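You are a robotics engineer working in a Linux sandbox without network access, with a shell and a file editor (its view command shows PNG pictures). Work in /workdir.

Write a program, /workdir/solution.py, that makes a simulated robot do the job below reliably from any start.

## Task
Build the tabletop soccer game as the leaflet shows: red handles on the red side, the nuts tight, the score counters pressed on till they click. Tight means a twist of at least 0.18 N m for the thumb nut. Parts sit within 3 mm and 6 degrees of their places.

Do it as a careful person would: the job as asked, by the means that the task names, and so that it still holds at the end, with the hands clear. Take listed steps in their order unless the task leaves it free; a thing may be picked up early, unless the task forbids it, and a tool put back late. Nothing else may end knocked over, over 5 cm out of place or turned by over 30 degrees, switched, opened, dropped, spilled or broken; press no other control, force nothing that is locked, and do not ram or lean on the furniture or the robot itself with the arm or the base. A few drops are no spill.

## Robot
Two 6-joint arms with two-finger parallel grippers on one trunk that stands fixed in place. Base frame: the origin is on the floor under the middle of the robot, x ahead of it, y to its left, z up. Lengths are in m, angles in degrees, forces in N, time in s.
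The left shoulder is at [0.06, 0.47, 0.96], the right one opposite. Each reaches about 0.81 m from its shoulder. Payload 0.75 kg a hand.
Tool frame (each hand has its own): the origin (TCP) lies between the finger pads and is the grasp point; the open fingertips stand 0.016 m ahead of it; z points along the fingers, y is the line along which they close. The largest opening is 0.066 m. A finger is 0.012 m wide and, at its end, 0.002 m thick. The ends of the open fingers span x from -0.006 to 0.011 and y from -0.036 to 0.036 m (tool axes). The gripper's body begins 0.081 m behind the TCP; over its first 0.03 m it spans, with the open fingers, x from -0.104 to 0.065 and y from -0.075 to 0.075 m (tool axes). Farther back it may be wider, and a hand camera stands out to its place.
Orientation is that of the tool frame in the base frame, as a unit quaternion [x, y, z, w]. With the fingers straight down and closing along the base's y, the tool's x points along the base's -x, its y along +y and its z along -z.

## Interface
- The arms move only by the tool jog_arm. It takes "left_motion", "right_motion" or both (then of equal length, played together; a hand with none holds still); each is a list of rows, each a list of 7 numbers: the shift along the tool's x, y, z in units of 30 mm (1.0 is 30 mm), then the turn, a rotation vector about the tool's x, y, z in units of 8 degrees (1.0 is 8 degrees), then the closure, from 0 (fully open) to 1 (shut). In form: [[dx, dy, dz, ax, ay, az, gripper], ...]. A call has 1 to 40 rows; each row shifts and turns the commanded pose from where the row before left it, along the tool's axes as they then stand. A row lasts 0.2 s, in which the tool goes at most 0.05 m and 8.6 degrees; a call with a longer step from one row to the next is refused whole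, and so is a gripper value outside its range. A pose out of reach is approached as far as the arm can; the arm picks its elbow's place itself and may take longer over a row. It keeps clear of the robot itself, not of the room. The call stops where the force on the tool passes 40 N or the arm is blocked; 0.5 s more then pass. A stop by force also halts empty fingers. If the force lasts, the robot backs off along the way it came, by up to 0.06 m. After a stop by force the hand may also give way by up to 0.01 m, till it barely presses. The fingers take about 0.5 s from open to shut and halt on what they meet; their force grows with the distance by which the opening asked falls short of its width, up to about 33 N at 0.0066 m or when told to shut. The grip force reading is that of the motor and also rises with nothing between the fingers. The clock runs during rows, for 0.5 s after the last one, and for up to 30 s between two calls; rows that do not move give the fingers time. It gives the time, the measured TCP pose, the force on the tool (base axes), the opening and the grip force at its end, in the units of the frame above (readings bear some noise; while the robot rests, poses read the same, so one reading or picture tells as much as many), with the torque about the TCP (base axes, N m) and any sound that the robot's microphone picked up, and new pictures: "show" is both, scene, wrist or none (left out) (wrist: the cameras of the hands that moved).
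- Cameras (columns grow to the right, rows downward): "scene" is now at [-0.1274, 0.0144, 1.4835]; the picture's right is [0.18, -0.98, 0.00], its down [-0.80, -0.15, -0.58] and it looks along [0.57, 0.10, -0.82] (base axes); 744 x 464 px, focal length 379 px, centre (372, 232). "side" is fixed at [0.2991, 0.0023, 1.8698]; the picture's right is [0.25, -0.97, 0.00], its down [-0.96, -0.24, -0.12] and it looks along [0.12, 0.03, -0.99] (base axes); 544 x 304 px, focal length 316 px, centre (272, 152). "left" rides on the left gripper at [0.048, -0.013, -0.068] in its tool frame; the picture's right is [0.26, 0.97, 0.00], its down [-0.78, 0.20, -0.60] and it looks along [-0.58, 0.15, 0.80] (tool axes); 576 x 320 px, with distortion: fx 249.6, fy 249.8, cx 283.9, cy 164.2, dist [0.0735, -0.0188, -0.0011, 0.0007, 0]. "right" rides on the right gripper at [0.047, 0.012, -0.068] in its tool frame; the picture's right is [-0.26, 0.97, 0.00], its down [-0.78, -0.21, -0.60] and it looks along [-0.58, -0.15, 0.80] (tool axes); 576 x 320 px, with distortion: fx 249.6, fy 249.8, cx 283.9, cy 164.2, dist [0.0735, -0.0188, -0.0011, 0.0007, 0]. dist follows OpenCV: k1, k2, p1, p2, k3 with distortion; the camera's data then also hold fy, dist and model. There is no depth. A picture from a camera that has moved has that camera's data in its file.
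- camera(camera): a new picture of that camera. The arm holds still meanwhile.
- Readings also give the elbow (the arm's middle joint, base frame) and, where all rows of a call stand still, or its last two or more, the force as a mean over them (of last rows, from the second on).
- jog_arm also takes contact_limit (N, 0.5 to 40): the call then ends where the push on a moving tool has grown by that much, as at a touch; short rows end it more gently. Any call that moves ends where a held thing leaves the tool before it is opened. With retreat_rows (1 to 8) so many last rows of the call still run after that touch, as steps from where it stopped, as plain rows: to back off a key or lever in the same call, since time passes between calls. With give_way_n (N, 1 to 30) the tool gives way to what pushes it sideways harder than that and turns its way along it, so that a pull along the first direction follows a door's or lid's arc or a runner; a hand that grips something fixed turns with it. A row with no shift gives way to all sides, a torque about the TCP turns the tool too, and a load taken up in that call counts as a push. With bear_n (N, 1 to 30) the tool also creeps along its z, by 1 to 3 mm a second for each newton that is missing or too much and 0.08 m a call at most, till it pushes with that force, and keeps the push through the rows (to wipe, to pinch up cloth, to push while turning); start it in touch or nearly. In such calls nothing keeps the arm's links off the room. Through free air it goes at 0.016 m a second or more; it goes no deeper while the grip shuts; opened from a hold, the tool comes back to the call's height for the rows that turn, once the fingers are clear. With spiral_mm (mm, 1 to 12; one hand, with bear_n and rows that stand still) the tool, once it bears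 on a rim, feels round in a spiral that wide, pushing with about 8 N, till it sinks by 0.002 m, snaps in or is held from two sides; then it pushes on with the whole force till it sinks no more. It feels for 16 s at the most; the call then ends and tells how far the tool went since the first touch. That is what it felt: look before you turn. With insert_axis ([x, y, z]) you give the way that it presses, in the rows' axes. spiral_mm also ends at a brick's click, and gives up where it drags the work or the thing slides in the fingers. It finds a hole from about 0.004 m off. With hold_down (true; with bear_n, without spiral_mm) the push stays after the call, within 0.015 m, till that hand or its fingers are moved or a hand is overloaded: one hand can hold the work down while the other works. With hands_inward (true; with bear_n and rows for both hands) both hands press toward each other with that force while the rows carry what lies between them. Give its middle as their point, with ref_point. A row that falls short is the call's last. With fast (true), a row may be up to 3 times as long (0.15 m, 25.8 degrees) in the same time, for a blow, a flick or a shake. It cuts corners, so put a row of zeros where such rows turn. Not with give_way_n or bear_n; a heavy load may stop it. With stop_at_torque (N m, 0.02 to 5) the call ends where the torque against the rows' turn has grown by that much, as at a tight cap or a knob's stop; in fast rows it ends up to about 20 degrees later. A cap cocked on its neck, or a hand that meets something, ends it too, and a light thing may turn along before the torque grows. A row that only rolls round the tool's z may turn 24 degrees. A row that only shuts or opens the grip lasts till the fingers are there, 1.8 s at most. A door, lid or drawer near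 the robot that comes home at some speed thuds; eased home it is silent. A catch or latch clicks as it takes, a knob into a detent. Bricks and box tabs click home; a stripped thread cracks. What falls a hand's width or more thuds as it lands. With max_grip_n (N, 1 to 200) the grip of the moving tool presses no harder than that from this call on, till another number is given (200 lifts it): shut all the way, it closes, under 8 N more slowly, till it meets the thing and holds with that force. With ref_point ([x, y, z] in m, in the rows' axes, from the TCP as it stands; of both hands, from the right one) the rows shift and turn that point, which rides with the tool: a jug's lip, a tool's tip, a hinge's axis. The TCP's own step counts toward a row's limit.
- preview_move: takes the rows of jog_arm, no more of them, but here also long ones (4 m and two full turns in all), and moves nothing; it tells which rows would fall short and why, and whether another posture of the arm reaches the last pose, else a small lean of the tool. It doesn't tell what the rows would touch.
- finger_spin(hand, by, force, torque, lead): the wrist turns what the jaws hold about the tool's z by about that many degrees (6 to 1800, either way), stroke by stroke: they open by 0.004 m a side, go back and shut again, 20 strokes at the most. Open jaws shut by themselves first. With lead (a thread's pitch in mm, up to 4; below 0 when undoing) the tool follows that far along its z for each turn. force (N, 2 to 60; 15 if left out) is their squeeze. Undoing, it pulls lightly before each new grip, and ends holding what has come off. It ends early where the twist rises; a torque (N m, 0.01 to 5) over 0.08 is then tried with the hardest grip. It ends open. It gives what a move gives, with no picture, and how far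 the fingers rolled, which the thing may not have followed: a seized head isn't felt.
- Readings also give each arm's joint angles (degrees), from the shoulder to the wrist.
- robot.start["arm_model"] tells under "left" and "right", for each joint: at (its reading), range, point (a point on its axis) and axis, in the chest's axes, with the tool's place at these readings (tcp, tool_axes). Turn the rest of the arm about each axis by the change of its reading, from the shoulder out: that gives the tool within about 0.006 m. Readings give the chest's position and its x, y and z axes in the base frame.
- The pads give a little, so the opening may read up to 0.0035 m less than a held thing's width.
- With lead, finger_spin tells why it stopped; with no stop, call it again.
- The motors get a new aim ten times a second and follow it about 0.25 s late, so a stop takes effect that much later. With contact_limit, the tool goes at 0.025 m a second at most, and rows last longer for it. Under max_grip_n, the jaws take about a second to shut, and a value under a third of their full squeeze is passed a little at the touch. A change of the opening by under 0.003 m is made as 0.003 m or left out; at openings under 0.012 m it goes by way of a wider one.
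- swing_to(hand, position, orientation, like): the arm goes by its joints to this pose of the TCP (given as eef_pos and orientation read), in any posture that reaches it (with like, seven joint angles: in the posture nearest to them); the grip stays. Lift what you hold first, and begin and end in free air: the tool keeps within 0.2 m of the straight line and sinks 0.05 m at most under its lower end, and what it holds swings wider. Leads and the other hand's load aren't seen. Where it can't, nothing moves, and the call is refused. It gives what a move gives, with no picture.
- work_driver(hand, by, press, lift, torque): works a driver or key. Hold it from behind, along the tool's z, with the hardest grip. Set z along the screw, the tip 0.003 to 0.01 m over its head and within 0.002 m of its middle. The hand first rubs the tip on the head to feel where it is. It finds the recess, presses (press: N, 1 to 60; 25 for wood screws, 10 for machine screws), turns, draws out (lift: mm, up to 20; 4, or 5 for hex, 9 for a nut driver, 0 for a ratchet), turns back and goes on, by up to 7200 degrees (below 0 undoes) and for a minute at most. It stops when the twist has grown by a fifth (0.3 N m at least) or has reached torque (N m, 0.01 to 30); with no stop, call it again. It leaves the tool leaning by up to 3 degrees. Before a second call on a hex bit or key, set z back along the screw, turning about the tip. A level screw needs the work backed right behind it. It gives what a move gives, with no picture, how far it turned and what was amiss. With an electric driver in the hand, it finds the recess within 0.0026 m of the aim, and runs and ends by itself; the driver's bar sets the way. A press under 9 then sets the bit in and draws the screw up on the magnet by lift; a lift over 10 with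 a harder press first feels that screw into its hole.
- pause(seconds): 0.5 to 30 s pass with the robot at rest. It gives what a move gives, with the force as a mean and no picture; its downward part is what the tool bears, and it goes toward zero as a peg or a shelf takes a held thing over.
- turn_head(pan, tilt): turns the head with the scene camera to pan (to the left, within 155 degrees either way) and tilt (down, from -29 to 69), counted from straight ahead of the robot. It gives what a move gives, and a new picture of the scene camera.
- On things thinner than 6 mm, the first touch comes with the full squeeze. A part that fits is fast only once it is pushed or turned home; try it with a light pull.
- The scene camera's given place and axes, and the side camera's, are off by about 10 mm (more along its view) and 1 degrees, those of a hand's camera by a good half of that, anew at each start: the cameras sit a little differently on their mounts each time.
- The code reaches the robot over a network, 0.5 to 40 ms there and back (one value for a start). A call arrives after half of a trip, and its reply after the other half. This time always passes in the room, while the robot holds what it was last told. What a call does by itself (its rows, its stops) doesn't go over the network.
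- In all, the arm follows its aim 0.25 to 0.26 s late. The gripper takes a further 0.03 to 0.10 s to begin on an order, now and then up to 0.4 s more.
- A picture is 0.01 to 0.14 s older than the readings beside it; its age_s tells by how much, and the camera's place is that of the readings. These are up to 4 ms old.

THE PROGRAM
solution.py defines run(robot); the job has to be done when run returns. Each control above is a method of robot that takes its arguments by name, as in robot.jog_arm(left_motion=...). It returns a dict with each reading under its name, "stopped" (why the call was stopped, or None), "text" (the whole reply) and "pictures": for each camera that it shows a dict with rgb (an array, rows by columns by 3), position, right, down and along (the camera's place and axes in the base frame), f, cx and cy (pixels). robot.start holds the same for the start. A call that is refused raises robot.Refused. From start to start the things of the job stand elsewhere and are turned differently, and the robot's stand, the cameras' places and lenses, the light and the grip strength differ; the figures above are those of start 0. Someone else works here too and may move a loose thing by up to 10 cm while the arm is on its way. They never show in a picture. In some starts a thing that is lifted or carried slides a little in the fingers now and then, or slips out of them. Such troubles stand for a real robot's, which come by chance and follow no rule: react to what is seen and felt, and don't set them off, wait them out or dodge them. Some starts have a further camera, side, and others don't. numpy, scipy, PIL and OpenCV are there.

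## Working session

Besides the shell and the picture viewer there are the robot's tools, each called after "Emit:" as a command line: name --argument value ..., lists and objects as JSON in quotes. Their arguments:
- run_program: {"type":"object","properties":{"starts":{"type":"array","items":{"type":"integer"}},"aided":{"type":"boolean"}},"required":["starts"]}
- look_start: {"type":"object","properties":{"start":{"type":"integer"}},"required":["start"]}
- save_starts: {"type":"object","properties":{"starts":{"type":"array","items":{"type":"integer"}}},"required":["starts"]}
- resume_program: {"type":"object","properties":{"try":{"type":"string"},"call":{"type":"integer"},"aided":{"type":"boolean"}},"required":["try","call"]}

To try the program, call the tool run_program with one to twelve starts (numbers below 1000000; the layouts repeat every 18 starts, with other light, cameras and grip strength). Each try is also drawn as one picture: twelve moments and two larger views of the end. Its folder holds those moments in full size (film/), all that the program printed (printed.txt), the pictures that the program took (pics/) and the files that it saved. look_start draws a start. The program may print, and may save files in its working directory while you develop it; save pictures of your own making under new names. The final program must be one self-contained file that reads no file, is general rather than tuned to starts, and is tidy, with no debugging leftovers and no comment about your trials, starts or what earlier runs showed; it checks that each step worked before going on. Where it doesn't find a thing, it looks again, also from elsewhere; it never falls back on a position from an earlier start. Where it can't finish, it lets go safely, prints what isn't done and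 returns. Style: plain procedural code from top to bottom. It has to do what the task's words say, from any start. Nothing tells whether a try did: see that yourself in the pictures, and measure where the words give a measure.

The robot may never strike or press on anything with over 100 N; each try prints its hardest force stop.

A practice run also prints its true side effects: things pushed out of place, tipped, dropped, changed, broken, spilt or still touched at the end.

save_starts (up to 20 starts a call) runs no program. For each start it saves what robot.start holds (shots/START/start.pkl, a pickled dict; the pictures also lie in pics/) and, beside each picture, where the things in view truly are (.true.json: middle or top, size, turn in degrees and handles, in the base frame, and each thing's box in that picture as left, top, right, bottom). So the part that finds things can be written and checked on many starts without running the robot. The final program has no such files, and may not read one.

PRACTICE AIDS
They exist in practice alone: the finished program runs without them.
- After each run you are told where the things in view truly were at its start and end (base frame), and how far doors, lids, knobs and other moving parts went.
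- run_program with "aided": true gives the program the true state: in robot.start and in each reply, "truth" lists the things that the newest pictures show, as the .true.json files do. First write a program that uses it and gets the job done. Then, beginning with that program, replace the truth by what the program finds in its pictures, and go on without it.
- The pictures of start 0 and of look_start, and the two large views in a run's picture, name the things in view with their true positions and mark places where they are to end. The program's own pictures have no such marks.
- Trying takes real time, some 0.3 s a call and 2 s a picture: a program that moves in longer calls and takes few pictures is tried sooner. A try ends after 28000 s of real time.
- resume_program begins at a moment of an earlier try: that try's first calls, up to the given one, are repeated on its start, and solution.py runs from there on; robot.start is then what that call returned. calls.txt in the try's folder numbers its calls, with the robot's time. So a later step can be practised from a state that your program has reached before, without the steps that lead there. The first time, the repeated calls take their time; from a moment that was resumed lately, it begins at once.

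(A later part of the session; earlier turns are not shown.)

```bash
cd /workdir; sed -n 215,230p src/b_arms.py; cat src/d_*.py src/e_*.py
```

```text
def regain_aim(hand):
    """Tells the arm to be where it is, so that its command is known again."""
    if ARMS[hand]["lost"]:
        lose_aim(hand)
        T, ARMS[hand]["lost"] = ARMS[hand]["aim"], False
        call("swing_to", hand=hand, position=list(T[:3, 3]), orientation=list(Rotation.from_matrix(T[:3, :3]).as_quat()),
             like=list(STATE["reply"][hand + "_joint angles"]))


def sweep(hand, A, B, fineness=1):
    """Joint angles along the way by the joints from tool pose A to B."""
    a, b = arm_joints(hand, A), arm_joints(hand, B)
    way = length(np.diff(arm_pose(hand, np.linspace(a, b, 9))[:, :3, 3], axis=0)).sum()
    return a + eased(int(fineness * max(way / 0.03, np.abs(b - a).max() / 6)) + 1)[:, None] * (b - a)



# ---------------------------------------------------------------- the parts of the game (mm)

def bead(radius, half_length, axis, at):
    return lathe([(half_length * np.sin(a), radius * np.cos(a)) for a in np.array([-70, -25, 25, 70]) * DEG], axis, at, 10)


def box_solid():
    """+x is the blue end and +y the blue side."""
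    pieces = [("brown", block(-167, 167, -87, 87, 0, 10)), ("green", block(-125, 125, -75, 75, 9, 10.05)),
              ("other", block(-0.8, 0.8, -75, 75, 9, 10.1))]
    for s, colour in ((1, "blue"), (-1, "red")):
        pieces += [("other", block(s * 87.5, s * 125, -35, 35, 9, 10.1)), (colour, block(s * 89, s * 123.5, -33.5, 33.5, 9, 10.15)),
                   (colour, block(-133, 133, s * 76, s * 87.1, 18, 40.5)), ("yellow", block(-137, 137, s * 75, s * 87, 10, 52))]
        cuts = [-137, -95, -32, 32, 95, 137]
        for k in range(5):
            left, right = k > 0, k < 4
            a, b = cuts[k] + 4.6 * left, cuts[k + 1] - 4.6 * right
            side = [(a, 51), (a, 62), (a + 3 * left, 68), (b - 3 * right, 68), (b, 62), (b, 51)]
            pieces.append(("yellow", prism(side, 1, s * 75, s * 87)))
        for t in (1, -1):
            pieces += [("yellow", block(s * a, s * b, t * c, t * d, 10, 68))
                       for a, b, c, d in ((125, 137, 41, 76), (125, 128.6, 36, 42), (133.4, 137, 36, 42))]
            pieces.append(("other", lathe([(67, 2.9), (87.6, 2.9), (89, 2.1)], at=(s * 125, t * 81, 0), sides=12)))
    return solid(pieces)


def goal_solid(colour):
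    """Open toward -x, with a tongue on each side and two pegs on its roof."""
    pieces = [(colour, block(0, 38, -35, 35, 58, 64)), (colour, block(35, 38, -35, 35, 0, 63)),
              ("other", block(34.8, 37, -31, 31, 0.05, 58))]
    for s in (1, -1):
        pieces += [(colour, block(0, 38, s * 31, s * 35, 0, 63)), (colour, block(4, 8, s * 34, s * 40, 0, 58)),
                   (colour, lathe([(63, 3), (70.5, 3), (71, 2.5)], at=(19, s * 17, 0), sides=12))]
    return solid(pieces, rounding=1)


def rod_solid(colour, players):
    """The shaft lies along y, with the handle at -y."""
    pieces = [("black", lathe([(-109, 4), (111, 4)], 1, sides=12)),
              (colour, lathe([(-108, 9.6), (-142, 10.3), (-151, 8.8), (-154, 5.8)], 1, sides=12))]
    pieces += [("black", lathe([(y - 4, 7), (y + 4, 7)], 1, sides=12)) for y in (-55, 55)]
    for y in players:
        pieces += [("other", bead(6, 6, 2, (0, y, 14))), (colour, block(-5.5, 5.5, y - 8, y + 8, -10, 9)),
                   ("other", block(-5.3, 5.3, y - 7.9, y + 7.9, -21, -9)), (colour, block(-2.7, 2.7, y - 4.5, y + 4.5, -34, -20)),
                   ("black", block(-4, 4, y - 6.5, y + 6.5, -42, -33))]
    return solid(pieces)


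def rail_solid():
    return solid([("brown", block(-139, 139, -10, 10, 0, 12))]
                 + [("other", lathe([(-0.05, 3.9), (12.05, 3.9)], at=(x, 0, 0), sides=12)) for x in (-125, 125)], rounding=0.8)


def nut_solid():
    return solid([("black", lathe([(4, 13.4), (15, 13.4)])), ("black", lathe([(0, 8), (5, 8)], sides=12)),
                  ("other", lathe([(-0.05, 3.4), (15.05, 3.4)], sides=12))], rounding=0.8)


def counter_solid(colour):
    pieces = [("cream", block(-8, 8, -30, 30, 0, 9))] + [(colour, bead(7.3, 4.2, 1, (0, k * 9.2, 20))) for k in range(-2, 3)]
    for s in (1, -1):
        pieces += [("cream", block(-8, 8, s * 26, s * 30, 8, 28)), ("other", lathe([(-0.05, 3.6), (9.05, 3.6)], at=(0, s * 17, 0), sides=10))]
    return solid(pieces)


def board_solid():
    return solid([("tan", block(-130, 130, -165, 165, 0, 8))] + [("tan", block(25, 125, y - 5, y + 5, 7, 16)) for y in (-75, 75)], 4)


def rack_solid():
    return solid([("tan", block(-115, 115, -150, 150, 0, 8))] + [("tan", block(-108, 108, y - 5, y + 5, 7, 64)) for y in (-71, 89)], 4)


def finger_section(z, width):
    """The corners of one finger's cross-section at this place along the tool, with the fingers `width` apart."""
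    k = (16 - z) / 36
    return np.array([[x, width / MM / 2 + y, z] for x in (-2.5 - 12.4 * k, 7.5 + 7.5 * k) for y in (3.45 * k, min(1.5 + 15.8 * k, 42))])


def finger_pieces(width, back):
    return [("black", np.vstack([finger_section(16, width), finger_section(back, width)]) * [1, s, 1]) for s in (1, -1)]


def resting(model, turns):
    """The poses in which the solid, turned in these ways, lies on the plane z = 0."""
    return [shift(z=-apply(R, np.vstack(model["corners"]))[:, 2].min()) @ R for R in turns]


THINGS = {}


def add_thing(name, kind, model, colour, anchor, grain, rests):
    """A thing shows `colour` at its point `anchor`, and is searched for on a grid of `grain` mm. T is its pose, once seen.
    It is `checked` once a hand's camera has seen it there, `fast` when tight or clicked home, and `fitted` when its step is done."""
    corners = np.vstack(model["corners"])
    THINGS[name] = dict(name=name, kind=kind, model=model, colour=COLOURS.index(colour), anchor=np.array(anchor) * MM, grain=grain,
                        rests=rests, corners=corners, middle=(corners.min(0) + corners.max(0)) / 2, T=None,
                        checked=False, fast=False, fitted=False, misses=0)


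def list_things():
    THINGS.clear()
    level = np.eye(4)
    add_thing("box", "box", box_solid(), "green", (0, 0, 10), 12, [level])
    add_thing("board", "tray", board_solid(), "tan", (0, 0, 8), 14, [level])
    add_thing("rack", "tray", rack_solid(), "tan", (0, -110, 8), 14, [level])
    for colour in ("red", "blue"):
        model = goal_solid(colour)
        add_thing(colour + " goal", "goal", model, colour, (19, 0, 61), 6,
                  resting(model, [level, turn("y", 90), turn("y", -90), turn("x", 86), turn("x", -86)]))
    for role, players in (("striker", (-30, 30)), ("keeper", (0,))):
        for colour in ("red", "blue"):
            model = rod_solid(colour, players)
            add_thing("%s %s rod" % (colour, role), "rod", model, colour, (0, -130, 0), 6,
                      [shift(z=50 * MM)] + resting(model, [turn("x", 14), turn("y", 90), turn("y", -90)]))
    for number in (1, 2):
        model = rail_solid()
        add_thing("rail %d" % number, "rail", model, "brown", (0, 0, 6), 6, resting(model, [level, turn("x", 90)]))
    for colour in ("red", "blue"):
        model = counter_solid(colour)
        add_thing(colour + " counter", "counter", model, colour, (0, 0, 20), 4, resting(model, [level, turn("y", 90), turn("y", 180)]))
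    for number in (1, 2, 3, 4):
        model = nut_solid()
        add_thing("nut %d" % number, "nut", model, "black", (0, 0, 9), 4, resting(model, [turn("y", a) for a in (0, 22, 42, 90, 180)]))


def middle_of(thing, T=None):
    return apply(thing["T"] if T is None else T, thing["middle"])


def levelled(T):
    return shift(*T[:2, 3], TABLE) @ turn("z", yaw_of(T))


def others(*but):
    """The things whose places on the table are known."""
    return [thing for thing in THINGS.values() if thing["T"] is not None and not any(thing is b for b in but)]


def is_fixture(thing):
    return thing["fitted"] or thing["kind"] in ("box", "tray")


def fixtures(*but):
    return [thing for thing in others(*but) if is_fixture(thing)]


def loose(*but):
    return [thing for thing in others(*but) if not is_fixture(thing)]


def place(thing, T):
    """Notes a new pose of the thing (None: it is lost). What is fitted to the box goes along with it."""
    thing["T"] = T
    if thing["kind"] == "box":
        for part in THINGS.values():
            if part["fitted"]:
                part["T"] = None if T is None else T @ part["seat"]


def blockers(things):
    return [(thing["model"], thing["T"]) for thing in things]


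def doubt(thing, T, mm):
    """A spread for the thing's pose (a matrix): shifts, and turns about its own axes, that move it by about `mm`."""
    radii = np.array([length(np.delete(thing["corners"] - thing["middle"], k, 1)).max() for k in range(3)])
    spread = np.eye(6) * mm
    spread[3:, 3:] = T[:3, :3] * np.minimum(mm * MM / radii / DEG, [20, 20, 0.1 if thing["kind"] == "nut" else 20])
    return spread


# ---------------------------------------------------------------- a map of heights over the table

CELL = 2 * MM
MAP_CORNER, MAP_SIZE = np.array([0.1, -0.8]), (400, 850)


def cells_of(points):
    index = np.rint((points[..., :2] - MAP_CORNER) / CELL).astype(int)
    return index[..., 0].clip(0, MAP_SIZE[0] - 1), index[..., 1].clip(0, MAP_SIZE[1] - 1)


def heights_of(things):
    heights = np.full(MAP_SIZE, TABLE, np.float32)
    for thing in things:
        if thing.get("mapped") is not thing["T"]:
            i, j = cells_of(apply(thing["T"], thing["corners"]))
            patch = np.s_[i.min():i.max() + 1, j.min():j.max() + 1]
            spots = MAP_CORNER + CELL * np.moveaxis(np.mgrid[patch], 0, -1)
            above = np.r_[middle_of(thing)[:2], TABLE + 20]
            rays = np.c_[(spots.reshape(-1, 2) - above[:2]) / 20, -np.ones(spots[..., 0].size)]
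            depth = cast(thing["model"], shift(*-above) @ thing["T"], rays)[0]
            thing.update(mapped=thing["T"], patch=patch, top=(above[2] - depth).reshape(spots.shape[:2]))
        heights[thing["patch"]] = np.maximum(heights[thing["patch"]], thing["top"])
    return heights


def widened(heights, mm):
    size = 2 * round(mm * MM / CELL) + 1
    return cv2.dilate(heights, cv2.getStructuringElement(cv2.MORPH_ELLIPSE, (size, size)))


# ---------------------------------------------------------------- finding things

TABLE_RIM = 12 * MM
LEAST_FIT = dict(box=0.4, tray=0.45, goal=0.52, rod=0.3, rail=0.45, counter=0.33, nut=0.43)  # in the head's camera
LEAST_SCORE = dict(box=1.05, tray=0.9, goal=1.2, rod=1.0, rail=1.2, counter=1.0, nut=1.36)   # in a hand's camera


def nearest_blur(pixels):
    return min((1, 2, 4, 8), key=lambda blur: abs(np.log(blur / pixels)))


def without_others(view, thing):
    """The view with blanks for the other loose things, and for whatever has the thing's colour on the fixed ones."""
    blank = np.zeros(view["hidden"].shape, np.uint8)
    for other in fixtures(thing) + loose(thing):
        for colour, corners in zip(other["model"]["colours"], other["model"]["corners"]):
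            if other["kind"] != "tray" or thing["kind"] == "tray":
                shade(view, blank, apply(inverse(view["T"]) @ other["T"], corners), int(colour == thing["colour"] or not is_fixture(other)))
    layers(view, 1)
    return dict(view, hidden=view["hidden"] | (blank > 0), layers={0: view["layers"][0]})


def guesses(view, thing, spots):
    """Rough poses at which the thing might rest with its anchor over one of the spots, best first."""
    eye, grain = inverse(view["T"]), thing["grain"] * MM
    hiding = [(other["model"], eye @ other["T"]) for other in fixtures(thing)]
    distance = np.median(apply(eye, spots)[:, 2])
    blur = nearest_blur(0.7 * grain * view["K"][0, 0] / distance)
    coloured = layers(view, blur)[thing["colour"]]
    if thing["kind"] == "tray":
        coloured = cv2.dilate(coloured, np.ones((6 * blur, 6 * blur)))
    found = []
    for rank, rest in enumerate(thing["rests"]):
        anchor = apply(rest, thing["anchor"])
        seeds = spots + UP * anchor[2]
        seeds = seeds[at_pixels(coloured, project(view, apply(eye, seeds))) > 64]
        seeds = seeds[in_sight(view, apply(eye, seeds + UP * 3 * MM), hiding if thing["kind"] != "tray" else ())]
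        radius = length(apply(rest, thing["corners"])[:, :2] - anchor[:2]).max()
        count = int(np.ceil(30 * DEG * radius / (1.5 * grain)))
        fine_turns = (np.arange(count) - (count - 1) / 2) * 30 / count
        regions = np.floor(seeds[:, :2] / (0.3 * distance)) @ [1, 1000]
        for region in np.unique(regions):
            group = seeds[regions == region]
            for yaw in range(0, 360, 30):
                about = turn("z", yaw) @ shift(*-anchor) @ rest
                pattern = template(view, thing["model"], eye @ pose(group.mean(0)) @ about, most=50)
                if pattern is not None:
                    poses = (pose(group)[:, None] @ turn("z", fine_turns) @ about).reshape(-1, 4, 4)
                    fit = rating(view, pattern, eye @ poses, blur)
                    found.append((fit.max(), poses[fit.argmax()], 0.03 * (rank > 0)))
    return [(T, handicap) for _, T, handicap in sorted(found, key=lambda item: item[2] - item[0])]


def find(view, thing, near=None, within=0.04):
    """Poses at which the thing fits the picture, anywhere on the table or near a point, each with its fit; the best first."""
    grain, eye = thing["grain"] * MM, inverse(view["T"])
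    spots = np.mgrid[STATE["front"]:STATE["front"] + 0.5:grain, STATE["right"] + 0.03:STATE["left"] - 0.03:grain, :1].reshape(3, -1).T
    spots[:, 2] = heights_of(fixtures(thing))[cells_of(spots)]
    if near is not None:
        spots = spots[length((spots - near)[:, :2]) < within]
    spots = spots[in_sight(view, apply(eye, spots + UP * 0.02), ())]
    if not len(spots):
        return []
    view = without_others(view, thing)
    tried, found = [], []
    for T, handicap in guesses(view, thing, spots):
        outline_points = apply(T, thing["corners"])
        if len(tried) < 8 and all(np.abs(outline_points - before).max() > 2.5 * grain for before in tried):
            tried.append(outline_points)
            spread = doubt(thing, T, 0.7 * thing["grain"])
            spread[2] *= min(1, 0.2 / (view["T"][2, 3] - TABLE))
            T, fit = search(view, thing["model"], T, spread, blockers(fixtures(thing)), tries=300)
            found.append((T, fit - handicap))
    found.sort(key=lambda item: -item[1])
    if thing["kind"] == "box" and found and found[0][1] > 0:
        T, fit = found[0]
        ends = sorted([T, T @ turn("z", 180)], key=lambda T: -match(view, thing["model"], T, (), 1500))
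        found = [(T, fit) for T in ends]
    return found


def match(view, model, T, hiding, most=400):
    """How well the solid at T fits the picture."""
    eye = inverse(view["T"])
    pattern = template(view, model, eye @ T, [(m, eye @ B) for m, B in hiding], most)
    return 0.0 if pattern is None else float(rating(view, pattern, (eye @ T)[None], 1)[0])


def measure(view, thing, T, spread, hiding, widths=(0.6, 1, 1, 1, 1.5, 2, 3)):
    """The thing's pose near T by a close picture, and a score: the fit plus the share of its edges that are met."""
    model, random, results = thing["model"], np.random.default_rng(0), []
    for width in (0, *widths):
        wider = spread * max(width, 1)
        start = search(view, model, nudged(T, 0.6 * width * spread @ random.standard_normal(6)), wider, hiding)[0] if width else T
        found, met, _ = refine([view], model, start, wider, hiding, expected=T)
        score, surprise = match(view, model, found, hiding) + met, length(np.linalg.solve(spread, nudge_between(T, found)))
        results.append((score - 0.02 * surprise, found, score))
    return max(results, key=lambda result: result[0])[1:]


def least_score(thing):
    """What a close picture has to score. The bar sinks for a thing that keeps being missed."""
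    return LEAST_SCORE[thing["kind"]] - 0.04 * min(thing["misses"], 5)


def sample_points(thing, T):
    marks = thing["model"]["p"]
    return apply(T, marks[np.linspace(0, len(marks) - 1, 24).astype(int)])


def share_shown(view, thing, T):
    """The share of the thing at T that the picture shows from near enough."""
    eye = inverse(view["T"])
    points = apply(eye, sample_points(thing, T))
    hiding = [(other["model"], eye @ other["T"]) for other in others(thing) if thing["kind"] not in ("box", "tray")]
    return np.mean(in_sight(view, points, hiding) & (length(points) < 0.3 + length(thing["corners"] - thing["middle"]).max()))


def is_another(view, thing, T):
    """Whether what is seen at T is rather another part of the same kind."""
    for other in THINGS.values():
        if other is not thing and other["kind"] == thing["kind"] and other["colour"] == thing["colour"]:
            if other["checked"] and other["T"] is not None and length(middle_of(other) - middle_of(thing, T)) < 0.013:
                return True
            if thing["kind"] == "rod" and match(view, other["model"], T, ()) > match(view, thing["model"], T, ()) + 0.03:
                return True
    return False


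def recognise(view, thing, near, within):
    """Measures the thing where it was, or else searches the close picture round a point. Notes it if it is there; gives the score."""
    hiding, results = blockers(others(thing)), [(None, 0.0)]
    enough = 0.25 if thing["kind"] in ("box", "tray") else 0.65

    def consider(T, mm, widths):
        spread = doubt(thing, T, mm)
        if thing["kind"] == "tray":
            T, spread = levelled(T), np.diag([mm, mm, 0.5, 0.2, 0.2, 0.3 * mm])
        T, score = measure(view, thing, T, spread, hiding, widths)
        if not is_another(view, thing, T):
            results.append((T, score - max(enough - share_shown(view, thing, T), 0)))

    if thing["T"] is not None:
        consider(thing["T"], 2 if thing["checked"] else 5, (1, 2))
    if not thing["checked"] or results[-1][1] < least_score(thing) + 0.1:
        if thing["kind"] == "tray" and thing["T"] is not None:
            consider(thing["T"] @ turn("z", 180), 5, (1, 2))
        else:
            for T, _ in find(view, thing, near, within):
                consider(T, 2, (1,))
    T, score = max(results, key=lambda result: result[1])
    if score > least_score(thing):
        if not thing["checked"] or length(middle_of(thing, T) - middle_of(thing)) > 0.005: print("    seen", thing["name"], round(score, 2), show(T), "" if thing["T"] is None else ((middle_of(thing, T) - middle_of(thing)) / MM).round())  # DEV
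        place(thing, T)
        thing["checked"] = True
    return score


def forget(thing):
    if thing["T"] is not None: print("    forget", thing["name"], show(thing["T"]))  # DEV
    place(thing, None)
    thing["checked"] = False


def take_in(view, *but):
    """Brings what is known up to date with a close picture: things that it should show, and things that are missing."""
    centre = on_plane(view, [view["K"][0, 2], 100], TABLE)
    for thing in THINGS.values():
        if thing["fitted"] or any(thing is other for other in but):
            continue
        if thing["T"] is not None and share_shown(view, thing, thing["T"]) > (0.3 if is_fixture(thing) else 0.7):
            score = recognise(view, thing, apply(thing["T"], thing["anchor"]), 0.035)
            if score < least_score(thing) - 0.25 and not is_fixture(thing):
                forget(thing)
        if thing["T"] is None:
            recognise(view, thing, centre, 0.18)


def find_table(view):
    """Notes the table's near and side edges, where the bright top gives way to the dark below."""
    spots = np.moveaxis(np.mgrid[0.1:0.7:2 * MM, -0.9:1.1:2 * MM, TABLE:TABLE + 1], 0, -1)[:, :, 0]
    grey = between_pixels(view["rgb"], project(view, apply(inverse(view["T"]), spots))).min(2)
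    ahead = np.median(grey[:, 275:700], 1)
    front = np.argmax((ahead[10:] - ahead[:-10])[:190]) + 5
    across = np.median(grey[front + 10:front + 110], 0)
    rise = across[10:] - across[:-10]
    STATE.update(front=spots[front, 0, 0] + TABLE_RIM, right=spots[0, np.argmax(rise[:330]) + 5, 1],
                 left=spots[0, np.argmin(rise[700:]) + 705, 1])


def scene_view():
    """A new picture of the head's camera, which stays aimed at the table."""
    view = view_of(STATE["robot"].camera(camera="scene")["pictures"]["scene"])
    view["T"] = STATE.get("head camera", view["T"])
    view["white"] = white_of([view])
    return view


def correct_head_camera(view):
    """Corrects the given pose of the head's camera by the box, whose pose the hands' cameras have measured."""
    box = THINGS["box"]
    spread = np.diag([8, 8, 8, 0.8, 0.8, 0.8])
    spread[:3, 3:] = np.cross(np.eye(3), box["T"][:3, 3] - view["T"][:3, 3]).T * 0.8 * DEG / MM
    seen, _ = (find(view, box, box["T"][:3, 3], 0.07) or [(box["T"], 0)])[0]
    seen, _ = search(view, box["model"], pose(seen[:3, 3], box["T"][:3, :3]), spread / 4)
    seen, _, _ = refine([view], box["model"], seen, spread, expected=box["T"])
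    STATE["head camera"] = view["T"] = box["T"] @ inverse(seen) @ view["T"]


def survey(view, things):
    """Searches a picture of the whole table for these things."""
    for thing in things:
        forget(thing)
        for T, fit in find(view, thing)[:1]:
            if fit > LEAST_FIT[thing["kind"]]:
                place(thing, levelled(T) if is_fixture(thing) else T)
```

```bash
cd /workdir; cat src/f_*.py src/g_*.py
```

```text
# ---------------------------------------------------------------- keeping clear of things

def gripper_points():
    """Points on the shut fingers (with the side that each opens to) and on the gripper's body."""
    sections = [finger_section(z, 0) for z in (16, 12, 7, 1, -6, -14, -23, -33, -45, -58, -70)]
    finger = np.vstack(sections + [(s[[0, 1]] + s[[2, 3]]) / 2 for s in sections[3:]])
    plate = [(x, y, z) for x in (-40, -20, 0, 20, 40) for y in range(-75, 76, 25) for z in (-81, -111) if z == -81 or abs(x) == 40]
    motor = [(x, y, z) for x in (-104, -82, -60) for y in (-25, 0, 25) for z in (-83, -115, -145)]
    camera = [(x, y, z) for x in (32, 48, 65) for y in (-30, -10, 10, 30) for z in (-60, -85)]
    wrist = lathe([(-140, 45), (-175, 45), (-210, 45), (-245, 45)], sides=8)
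    return (np.vstack([finger, finger * [1, -1, 1]]) * MM, np.repeat([[0, 1, 0], [0, -1, 0]], len(finger), 0),
            np.vstack([plate, motor, camera, wrist]) * MM)


FINGER_POINTS, FINGER_SIDES, BODY_POINTS = gripper_points()
DECK_EDGE = np.array([0.182, 0, 0.865])
OVER_PARTS = TABLE + 0.075


def obstacles(*but):
    """Height maps with three widths of margin. The widest also holds the robot's own deck and the leaflet at the back."""
    heights = heights_of(others(*but))
    wide = widened(heights, 12)
    wide[cells_of(np.array([STATE["front"] + 0.44, 0]))[0]:] = TABLE + 0.32
    wide[:cells_of(DECK_EDGE)[0]] = DECK_EDGE[2]
    return widened(heights, 2), widened(heights, 6), wide


def gap(heights, tools, points):
    """How high the lowest of the points stays over the map, for each tool pose."""
    gaps = [np.zeros(0)]
    for part in np.array_split(tools, len(tools) // 400 + 1):
        spots = apply(part, points)
        gaps.append((spots[..., 2] - heights[cells_of(spots)]).min(-1))
    return np.concatenate(gaps)


def fingers_at(width):
    return FINGER_POINTS + FINGER_SIDES * width / 2


def held_pose(hand):
    return tool_pose(hand) @ ARMS[hand]["grip"]


def letdown_cost(tools):
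    """Makes poses dear that are close to one at which something has gone wrong."""
    cost = np.zeros(len(tools))
    for T in STATE["letdowns"]:
        cost += 2 * (length(tools[:, :3, 3] - T[:3, 3]) < 0.04) * ((tools[:, :3, :3] * T[:3, :3]).sum((1, 2)) > 2.8)
    return cost


def travel(hand, T):
    """Takes the tool to T: up as far as is needed, across by the joints, and down. Loads go low, empty hands high."""
    arm, here, wide = ARMS[hand], tool_pose(hand), obstacles()[2]
    points = np.vstack([BODY_POINTS, fingers_at(opening(hand))])
    if arm["holds"] is None:
        wide = np.maximum(wide, OVER_PARTS)
    else:
        points = np.vstack([points, apply(arm["grip"], arm["holds"]["model"]["p"][::12])])
    routes = []
    for level in np.arange(min(here[2, 3], T[2, 3]), max(here[2, 3], T[2, 3], 1.0) + 0.01, 0.01):
        A, B = raised(here, max(level - here[2, 3], 0)), raised(T, max(level - T[2, 3], 0))
        across = sweep(hand, A, B)
        routes.append((min(gap(wide, arm_pose(hand, sweep(hand, A, B, 3)), points).min(), 0.018), -level, A, across, B))
    _, _, A, across, B = max(routes, key=lambda route: route[:2])
    arm["bound for"] = T
    follow({hand: np.vstack([joints_for(hand, line(here, A, 0.02)), across - arm["offsets"], joints_for(hand, line(B, T, 0.02))])})


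def park(hand):
    """Moves the hand out of the way of the other hand and of the scene camera."""
    spot = shift(0.3, 0.5 * SIDE[hand], 1.05) @ pointing(0, 0)
    if length(tool_pose(hand)[:3, 3] - spot[:3, 3]) > 0.03:
        travel(hand, spot)


def other_hand(hand):
    return HANDS[hand == "left"]


# ---------------------------------------------------------------- looking with the hands' cameras

def hide_fingers(view, mount, width):
    mask = np.zeros(view["hidden"].shape, np.uint8)
    for _, corners in finger_pieces(width, -50):
        shade(view, mask, apply(inverse(mount), corners * MM), 1)
    return view["hidden"] | (cv2.dilate(mask, np.ones((7, 7))) > 0)


def wrist_picture(hand):
    """A new picture of the hand's camera, with the joint readings that belong to it."""
    command({hand: [ARMS[hand]["aim"]]}, show="wrist")
    view = view_of(STATE["reply"]["pictures"][hand])
    view["joints"] = read_joints(hand)
    return view


def wrist_view(hand):
    arm, view = ARMS[hand], wrist_picture(hand)
    view["tool"] = arm_pose(hand, view["joints"] + arm["offsets"])
    view.update(T=view["tool"] @ arm["mount"], white=arm["white"], hidden=hide_fingers(view, arm["mount"], opening(hand)))
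    return view


def viewpoints(hand, target, points, distances, but=()):
    """Tool poses whose camera has the target beside the fingers, with a cost that grows where the points don't show."""
    arm = ARMS[hand]
    heading, tilt, roll, distance = (g.ravel() for g in np.meshgrid(range(0, 360, 30), (0, 15, 30, 45), range(0, 360, 30), distances))
    R = pointing(heading, tilt, roll)
    ray = rays_of(arm["lens"], [arm["lens"]["K"][0, 2], 70])
    spot = apply(arm["mount"], distance[:, None] * ray / length(ray))
    tools = pose(target - (R[:, :3, :3] @ spot[..., None])[..., 0]) @ R
    cost = 2 * strain(hand, tools) + 4 * distance + letdown_cost(tools)
    usable = np.isfinite(cost) & ((tilt > 0) | (heading == 0))
    usable[usable] = gap(np.maximum(obstacles()[2], OVER_PARTS), tools[usable], np.vstack([BODY_POINTS, fingers_at(OPEN)])) > 0.02
    tools, cost = tools[usable], cost[usable]
    if not len(tools):
        return np.eye(4)[None], np.array([np.inf])
    cameras = tools @ arm["mount"]
    sight = cameras[:, None, :3, 3] - points
    steps = points[:, None] + sight[:, :, None] * np.linspace(0.04, 0.6, 20)[:, None]
    unseen = (heights_of(others(*but))[cells_of(steps)] > steps[..., 2]).any(-1)
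    unseen |= at_pixels(hide_fingers(arm["lens"], arm["mount"], OPEN), project(arm["lens"], apply(inverse(cameras), points)))
    slope = np.arccos(sight[..., 2].mean(1) / length(sight.mean(1))) / DEG
    way = np.abs(arm_joints(hand, tools) - read_joints(hand)).max(1)
    return tools, cost + 5 * unseen.mean(1) + ((slope - 22) / 25) ** 2 + way / 500


def look_at(points, distance, but=()):
    """A picture of the points, from about this far, by the hand that sees them best."""
    options = {hand: viewpoints(hand, points.mean(0), points, distance + np.array([0, 0.04, 0.08]), but) for hand in HANDS}
    hand = min(HANDS, key=lambda hand: options[hand][1].min())
    tools, cost = options[hand]
    if not np.isfinite(cost.min()):
        return None
    park(other_hand(hand))
    travel(hand, tools[cost.argmin()])
    set_opening(hand, OPEN)
    return wrist_view(hand)


def look_for(thing):
    """Takes a close look at where the thing was last seen, and another from elsewhere if it doesn't show. True if it is found."""
    for within in (0.035, 0.14):
        near, size = apply(thing["T"], thing["anchor"]), length(thing["corners"] - thing["middle"]).max()
        view = look_at(sample_points(thing, thing["T"]), 0.16 + 0.5 * size + 0.4 * (within - 0.035), [thing])
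        if view is None:
            break
        score = recognise(view, thing, near, within)
        print("look", thing["name"], round(score, 2), show(thing["T"]))  # DEV
        take_in(view, thing)
        keep(view, "look " + thing["name"], [(t, t["T"]) for t in others()])  # DEV
        if score > least_score(thing):
            return True
        STATE["letdowns"].append(view["tool"])
    forget(thing)
    return False


def locate(thing):
    """Finds the thing with a hand's camera: where it was, where the head's camera sees it, or anywhere on the table."""
    last = middle_of(thing) if thing["T"] is not None else np.array([STATE["front"] + 0.2, -0.25, TABLE])
    if thing["T"] is not None and look_for(thing):
        return True
    for hand in HANDS:
        park(hand)
    survey(scene_view(), [thing])
    if thing["T"] is not None and look_for(thing):
        return True
    thing["misses"] += 1
    spots = np.mgrid[0.06:0.4:0.15, STATE["right"] + 0.12:STATE["left"] - 0.08:0.17, :1].reshape(3, -1).T + [STATE["front"], 0, TABLE]
    for spot in sorted(spots, key=lambda spot: length(spot - last)):
        view = look_at(spot + block(-60, 60, -70, 70, 15, 16) * MM, 0.22)
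        if view is not None:
            take_in(view)
            keep(view, "sweep " + thing["name"], [(t, t["T"]) for t in others()])  # DEV
            if thing["T"] is not None and look_for(thing):
                return True
    return False


# ---------------------------------------------------------------- calibration: joint offsets and camera mounts

def adjust(sightings, finger_poses):
    """Finds the joints' offsets, the cameras' mounts and the box's pose that agree best with what the cameras saw."""
    box, start = THINGS["box"], THINGS["box"]["T"]

    def unpack(x):
        arms = {hand: (y[:6], nudged(ARMS[hand]["given mount"], y[6:])) for hand, y in zip(HANDS, (x[:12], x[12:24]))}
        return arms, nudged(shift(*start[:2, 3], TABLE) @ turn("z", yaw_of(start)), [x[24], x[25], 0, 0, 0, x[26]])

    def misses(x):
        arms, B = unpack(x)
        return np.array([nudge_between(B, arm_pose(hand, q + arms[hand][0]) @ arms[hand][1] @ C) for hand, q, C in sightings])

    def residuals(x):
        fingers = [nudge_between(np.eye(4), unpack(x)[0][hand][1] @ C) / [0.2, 0.2, 0.5, 0.4, 0.4, 0.1] for hand, C in finger_poses.items()]
        usual = np.tile([2] * 6 + [10] * 3 + [0.7] * 3, 2)
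        return np.r_[(misses(x) / [0.7, 0.7, 0.7, 0.2, 0.2, 0.15]).ravel(), np.ravel(fingers), x[:24] / usual, x[24:] / 50]

    x = least_squares(residuals, np.zeros(27), loss="soft_l1", ftol=1e-4).x
    arms, box["T"] = unpack(x)
    for hand in HANDS:
        ARMS[hand]["offsets"], ARMS[hand]["mount"] = arms[hand]
    return length(misses(x)[:, :3])


def varied_views(hand, count=7):
    """Pictures of the box from postures that differ as much as they can."""
    box = THINGS["box"]
    tools, cost = viewpoints(hand, middle_of(box) + [0, 0.03 * SIDE[hand], 0], sample_points(box, box["T"]), (0.2, 0.25), [box])
    tools = tools[(cost < cost.min() + 2.5) & (tools[:, 2, 3] > TABLE + 0.15)]
    joints = arm_joints(hand, tools) / [15, 15, 25, 30, 25, 80]
    chosen = [length(joints - joints.mean(0)).argmin()]
    while len(chosen) < count:
        chosen.append(length(joints[:, None] - joints[chosen]).min(1).argmax())
    views = []
    for k in sorted(chosen, key=lambda k: joints[k, 5]):
        travel(hand, tools[k])
        views.append(wrist_picture(hand))
    park(hand)
    return views


def calibrate():
    """The readings are some degrees off. Pictures of the box and of the fingers show by how much. True if they agree."""
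    box, sightings, finger_poses = THINGS["box"], [], {}
    fingers = solid(finger_pieces(OPEN, -20), 1)
    for hand in HANDS:
        arm, views = ARMS[hand], varied_views(hand)
        blend = dict(views[0], rgb=np.mean([view["rgb"] for view in views], 0), T=arm["given mount"], layers={})
        spread = np.diag([8, 8, 8, 0.6, 0.6, 0.6])
        T = refine([blend], fingers, search(blend, fingers, np.eye(4), spread, rounds=3)[0], spread, expected=np.eye(4))[0]
        finger_poses[hand] = inverse(blend["T"]) @ T
        arm["mount"] = inverse(finger_poses[hand])
        for view in views:
            view.update(T=arm_pose(hand, view["joints"] + arm["offsets"]) @ arm["mount"], hidden=hide_fingers(view, arm["mount"], OPEN))
        arm["white"] = white_of(views)
        while views:
            view = views.pop()
            view.update(T=arm_pose(hand, view["joints"] + arm["offsets"]) @ arm["mount"], white=arm["white"])
            spread = np.diag([15, 15, 8, 2, 2, 3])
            T, fit = search(view, box["model"], box["T"], spread, rounds=3)
            T, met, _ = refine([view], box["model"], T, spread)
            if fit > 0.5 and met > 0.6:
                sightings.append((hand, view["joints"], inverse(view["T"]) @ T))
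                misses = adjust(sightings, finger_poses)
    return all(sum(miss < 2.5 for miss, sighting in zip(misses, sightings) if sighting[0] == hand) >= 5 for hand in HANDS) if sightings else False


# ---------------------------------------------------------------- bringing the box within reach

STUDS = np.array([[x, y, 80] for x in (-125, 125) for y in (-81, 81)]) * MM
BOX_RIM = np.array([[x, y, 0] for x in np.linspace(-167, 167, 23) for y in np.linspace(-87, 87, 13) if abs(x) == 167 or abs(y) == 87]) * MM


def stud_distances(boxes):
    """For each hand, pose of the box and stud: how far the stud is from the shoulder."""
    return np.array([length((apply(boxes, STUDS) - shoulder(hand))[..., :2]) for hand in HANDS])


def box_ways():
    """Ways (stacks of poses) to places where the box lies across the robot's front, clear of other things.
    There are none if it lies well enough already."""
    box = THINGS["box"]
    around = [thing for thing in others(box) if not thing["fitted"]]
    room = cv2.distanceTransform((heights_of(around) < TABLE + MM).astype(np.uint8), cv2.DIST_L2, 5) * CELL

    def crowding(poses, overhang):
        rim = apply(poses, BOX_RIM)
        edges = np.minimum(rim[..., 0] - STATE["front"] + overhang, STATE["front"] + 0.42 - rim[..., 0])
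        return np.square(ramp(np.minimum(room[cells_of(rim)], edges + 0.02), 0.02, 0)).max(-1)

    start = np.r_[box["T"][:2, 3], yaw_of(box["T"])]
    ends = np.array([start] + [[x, y, start[2] + wrapped(across + skew - start[2])] for x in STATE["front"] + np.arange(0.08, 0.25, 0.005)
                               for y in np.arange(-0.05, 0.25, 0.01) for across in (-90, 90) for skew in (-16, -8, 0, 8, 16)])
    poses = shift(ends[:, 0], ends[:, 1], TABLE) @ turn("z", ends[:, 2])
    cost = 40 * np.maximum(stud_distances(poses).min(0).max(-1) - 0.54, 0) + 2 * np.abs(ends[:, 1]) + 2 * np.abs(np.cos(ends[:, 2] * DEG))
    cost[1:] += 8 * crowding(poses[1:], 0) + 2 * length(ends[1:, :2] - start[:2]) + np.abs(ends[1:, 2] - start[2]) / 200
    if cost[0] < cost.min() + 0.5:
        return []
    u = np.linspace(0, 1, 31)[:, None]
    bends = np.mgrid[-0.06:0.061:0.015, -0.06:0.061:0.015, :1].reshape(3, -1).T
    ways = []
    for k in np.argsort(cost[1:])[:24] + 1:
        shares = np.stack([np.c_[u ** p, u ** q, u ** r] for p, q, r in ((1, 1, 1), (2, 1, 1), (3, 3, 1), (1, 3, 1), (1, 1, 2))])
        tracks = (start + shares * (ends[k] - start))[:, None] + np.sin(np.pi * u) * bends[:, None]
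        tracks = tracks.reshape(-1, len(u), 3)
        poses = shift(tracks[..., 0], tracks[..., 1], TABLE) @ turn("z", tracks[..., 2])
        left, right = stud_distances(poses).max(2)
        stretch = np.maximum(left, right[:, ::-1]).min(1)
        effort = 20 * crowding(poses, 0.04).mean(1) + 3 * length(np.diff(tracks[..., :2], axis=1)).sum(1) + 2 * ramp(stretch, 0.64, 0.74)
        ways.append((cost[k] + effort.min(), poses[effort.argmin()]))
    return ways


def stud_holds(way):
    """Each hand's tool poses, holding a stud of its own, as far along the way as the arms can go, and how awkward that is."""
    studs, wide, tools, costs = apply(way, STUDS), obstacles(THINGS["box"])[2], {}, {}
    for hand in HANDS:
        outward = studs - shoulder(hand)
        heading = np.arctan2(outward[..., 1], outward[..., 0]) / DEG
        tools[hand] = pose(studs) @ pointing(heading, np.arange(0, 46, 5.0)[:, None, None]) @ shift(-2.5 * MM, 0, -11 * MM)
        cost = strain(hand, tools[hand]) + np.linspace(0, 0.5, 10)[:, None, None]
        cost += 5 * ramp(gap(wide, tools[hand].reshape(-1, 4, 4), BODY_POINTS), 0.015, 0).reshape(cost.shape)
        costs[hand] = np.maximum.accumulate(cost, 1)
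    apart = np.minimum.accumulate(studs[:, :, None, 1] - studs[:, None, :, 1]) > 0.08
    total = costs["left"].min(0)[:, :, None] + costs["right"].min(0)[:, None, :] + np.linspace(15, 0, len(way))[:, None, None]
    total = np.where(apart, total + 50 * (0.3 - length(STUDS[:, None] - STUDS)), np.inf)
    last, *chosen = np.unravel_index(total.argmin(), total.shape)
    return total.min(), {hand: tools[hand][costs[hand][:, last, k].argmin(), :last + 1, k] for hand, k in zip(HANDS, chosen)}


def drag_box(way, holds):
    """Takes the box by two studs and slides it along the way. The shoulders' swing is soft, so its command is made to lead."""
    box = THINGS["box"]
    for hand in HANDS:
        set_opening(hand, 0.03)
        travel(hand, raised(holds[hand][0], 0.03))
    for hand in HANDS:
        T, score = measure(wrist_view(hand), box, box["T"], np.diag([3, 3, 1.5, 0.4, 0.4, 1]), blockers(others(box)))
        moved = (apply(T, STUDS) - apply(box["T"], STUDS))[length(apply(box["T"], STUDS) - holds[hand][0, :3, 3]).argmin()]
        print("  stud", hand, round(score, 2), moved / MM)  # DEV
        if score < least_score(box) - 0.15 or length(moved) > 0.008:
            raise RuntimeError("the box isn't where it was")
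        settle(hand, pose(moved) @ holds[hand][0], 1.5)
    for hand in HANDS:
        set_opening(hand, 0)
    lead = {hand: np.zeros(6) for hand in HANDS}
    for k in [*range(1, len(holds["left"])), -1, -1]:
        if min(opening(hand) for hand in HANDS) < 0.002:
            break
        wanted = {hand: joints_for(hand, holds[hand][k]) for hand in HANDS}
        follow({hand: [wanted[hand] + lead[hand]] for hand in HANDS}, rest=False, free=False)
        for hand in HANDS:
            lead[hand][0] = np.clip(0.8 * (lead[hand] + wanted[hand] - read_joints(hand))[0], -6, 6)
        place(box, way[:len(holds["left"])][k])
        box["checked"] = False
    for hand in HANDS:
        relax(hand)
    for hand in HANDS:
        set_opening(hand, 0.03)
    for hand in HANDS:
        park(hand)


def bring_box():
    """One drag of the box toward a place where the hands can turn a nut on every stud. True if it is there already."""
    if not locate(THINGS["box"]):
        raise RuntimeError("the box isn't to be seen")
    place(THINGS["box"], levelled(THINGS["box"]["T"]))
    options = [(cost, way, *stud_holds(way)) for cost, way in box_ways()]
    if not options:
        return True
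    _, way, _, holds = min(options, key=lambda option: option[0] + 0.3 * option[2])
    print("drag to", show(way[-1]), len(holds["left"]), "reach %.3f" % stud_distances(way[-1]).min(0).max())  # DEV
    for hand in HANDS:
        park(hand)
    drag_box(way, holds)
    return False
```

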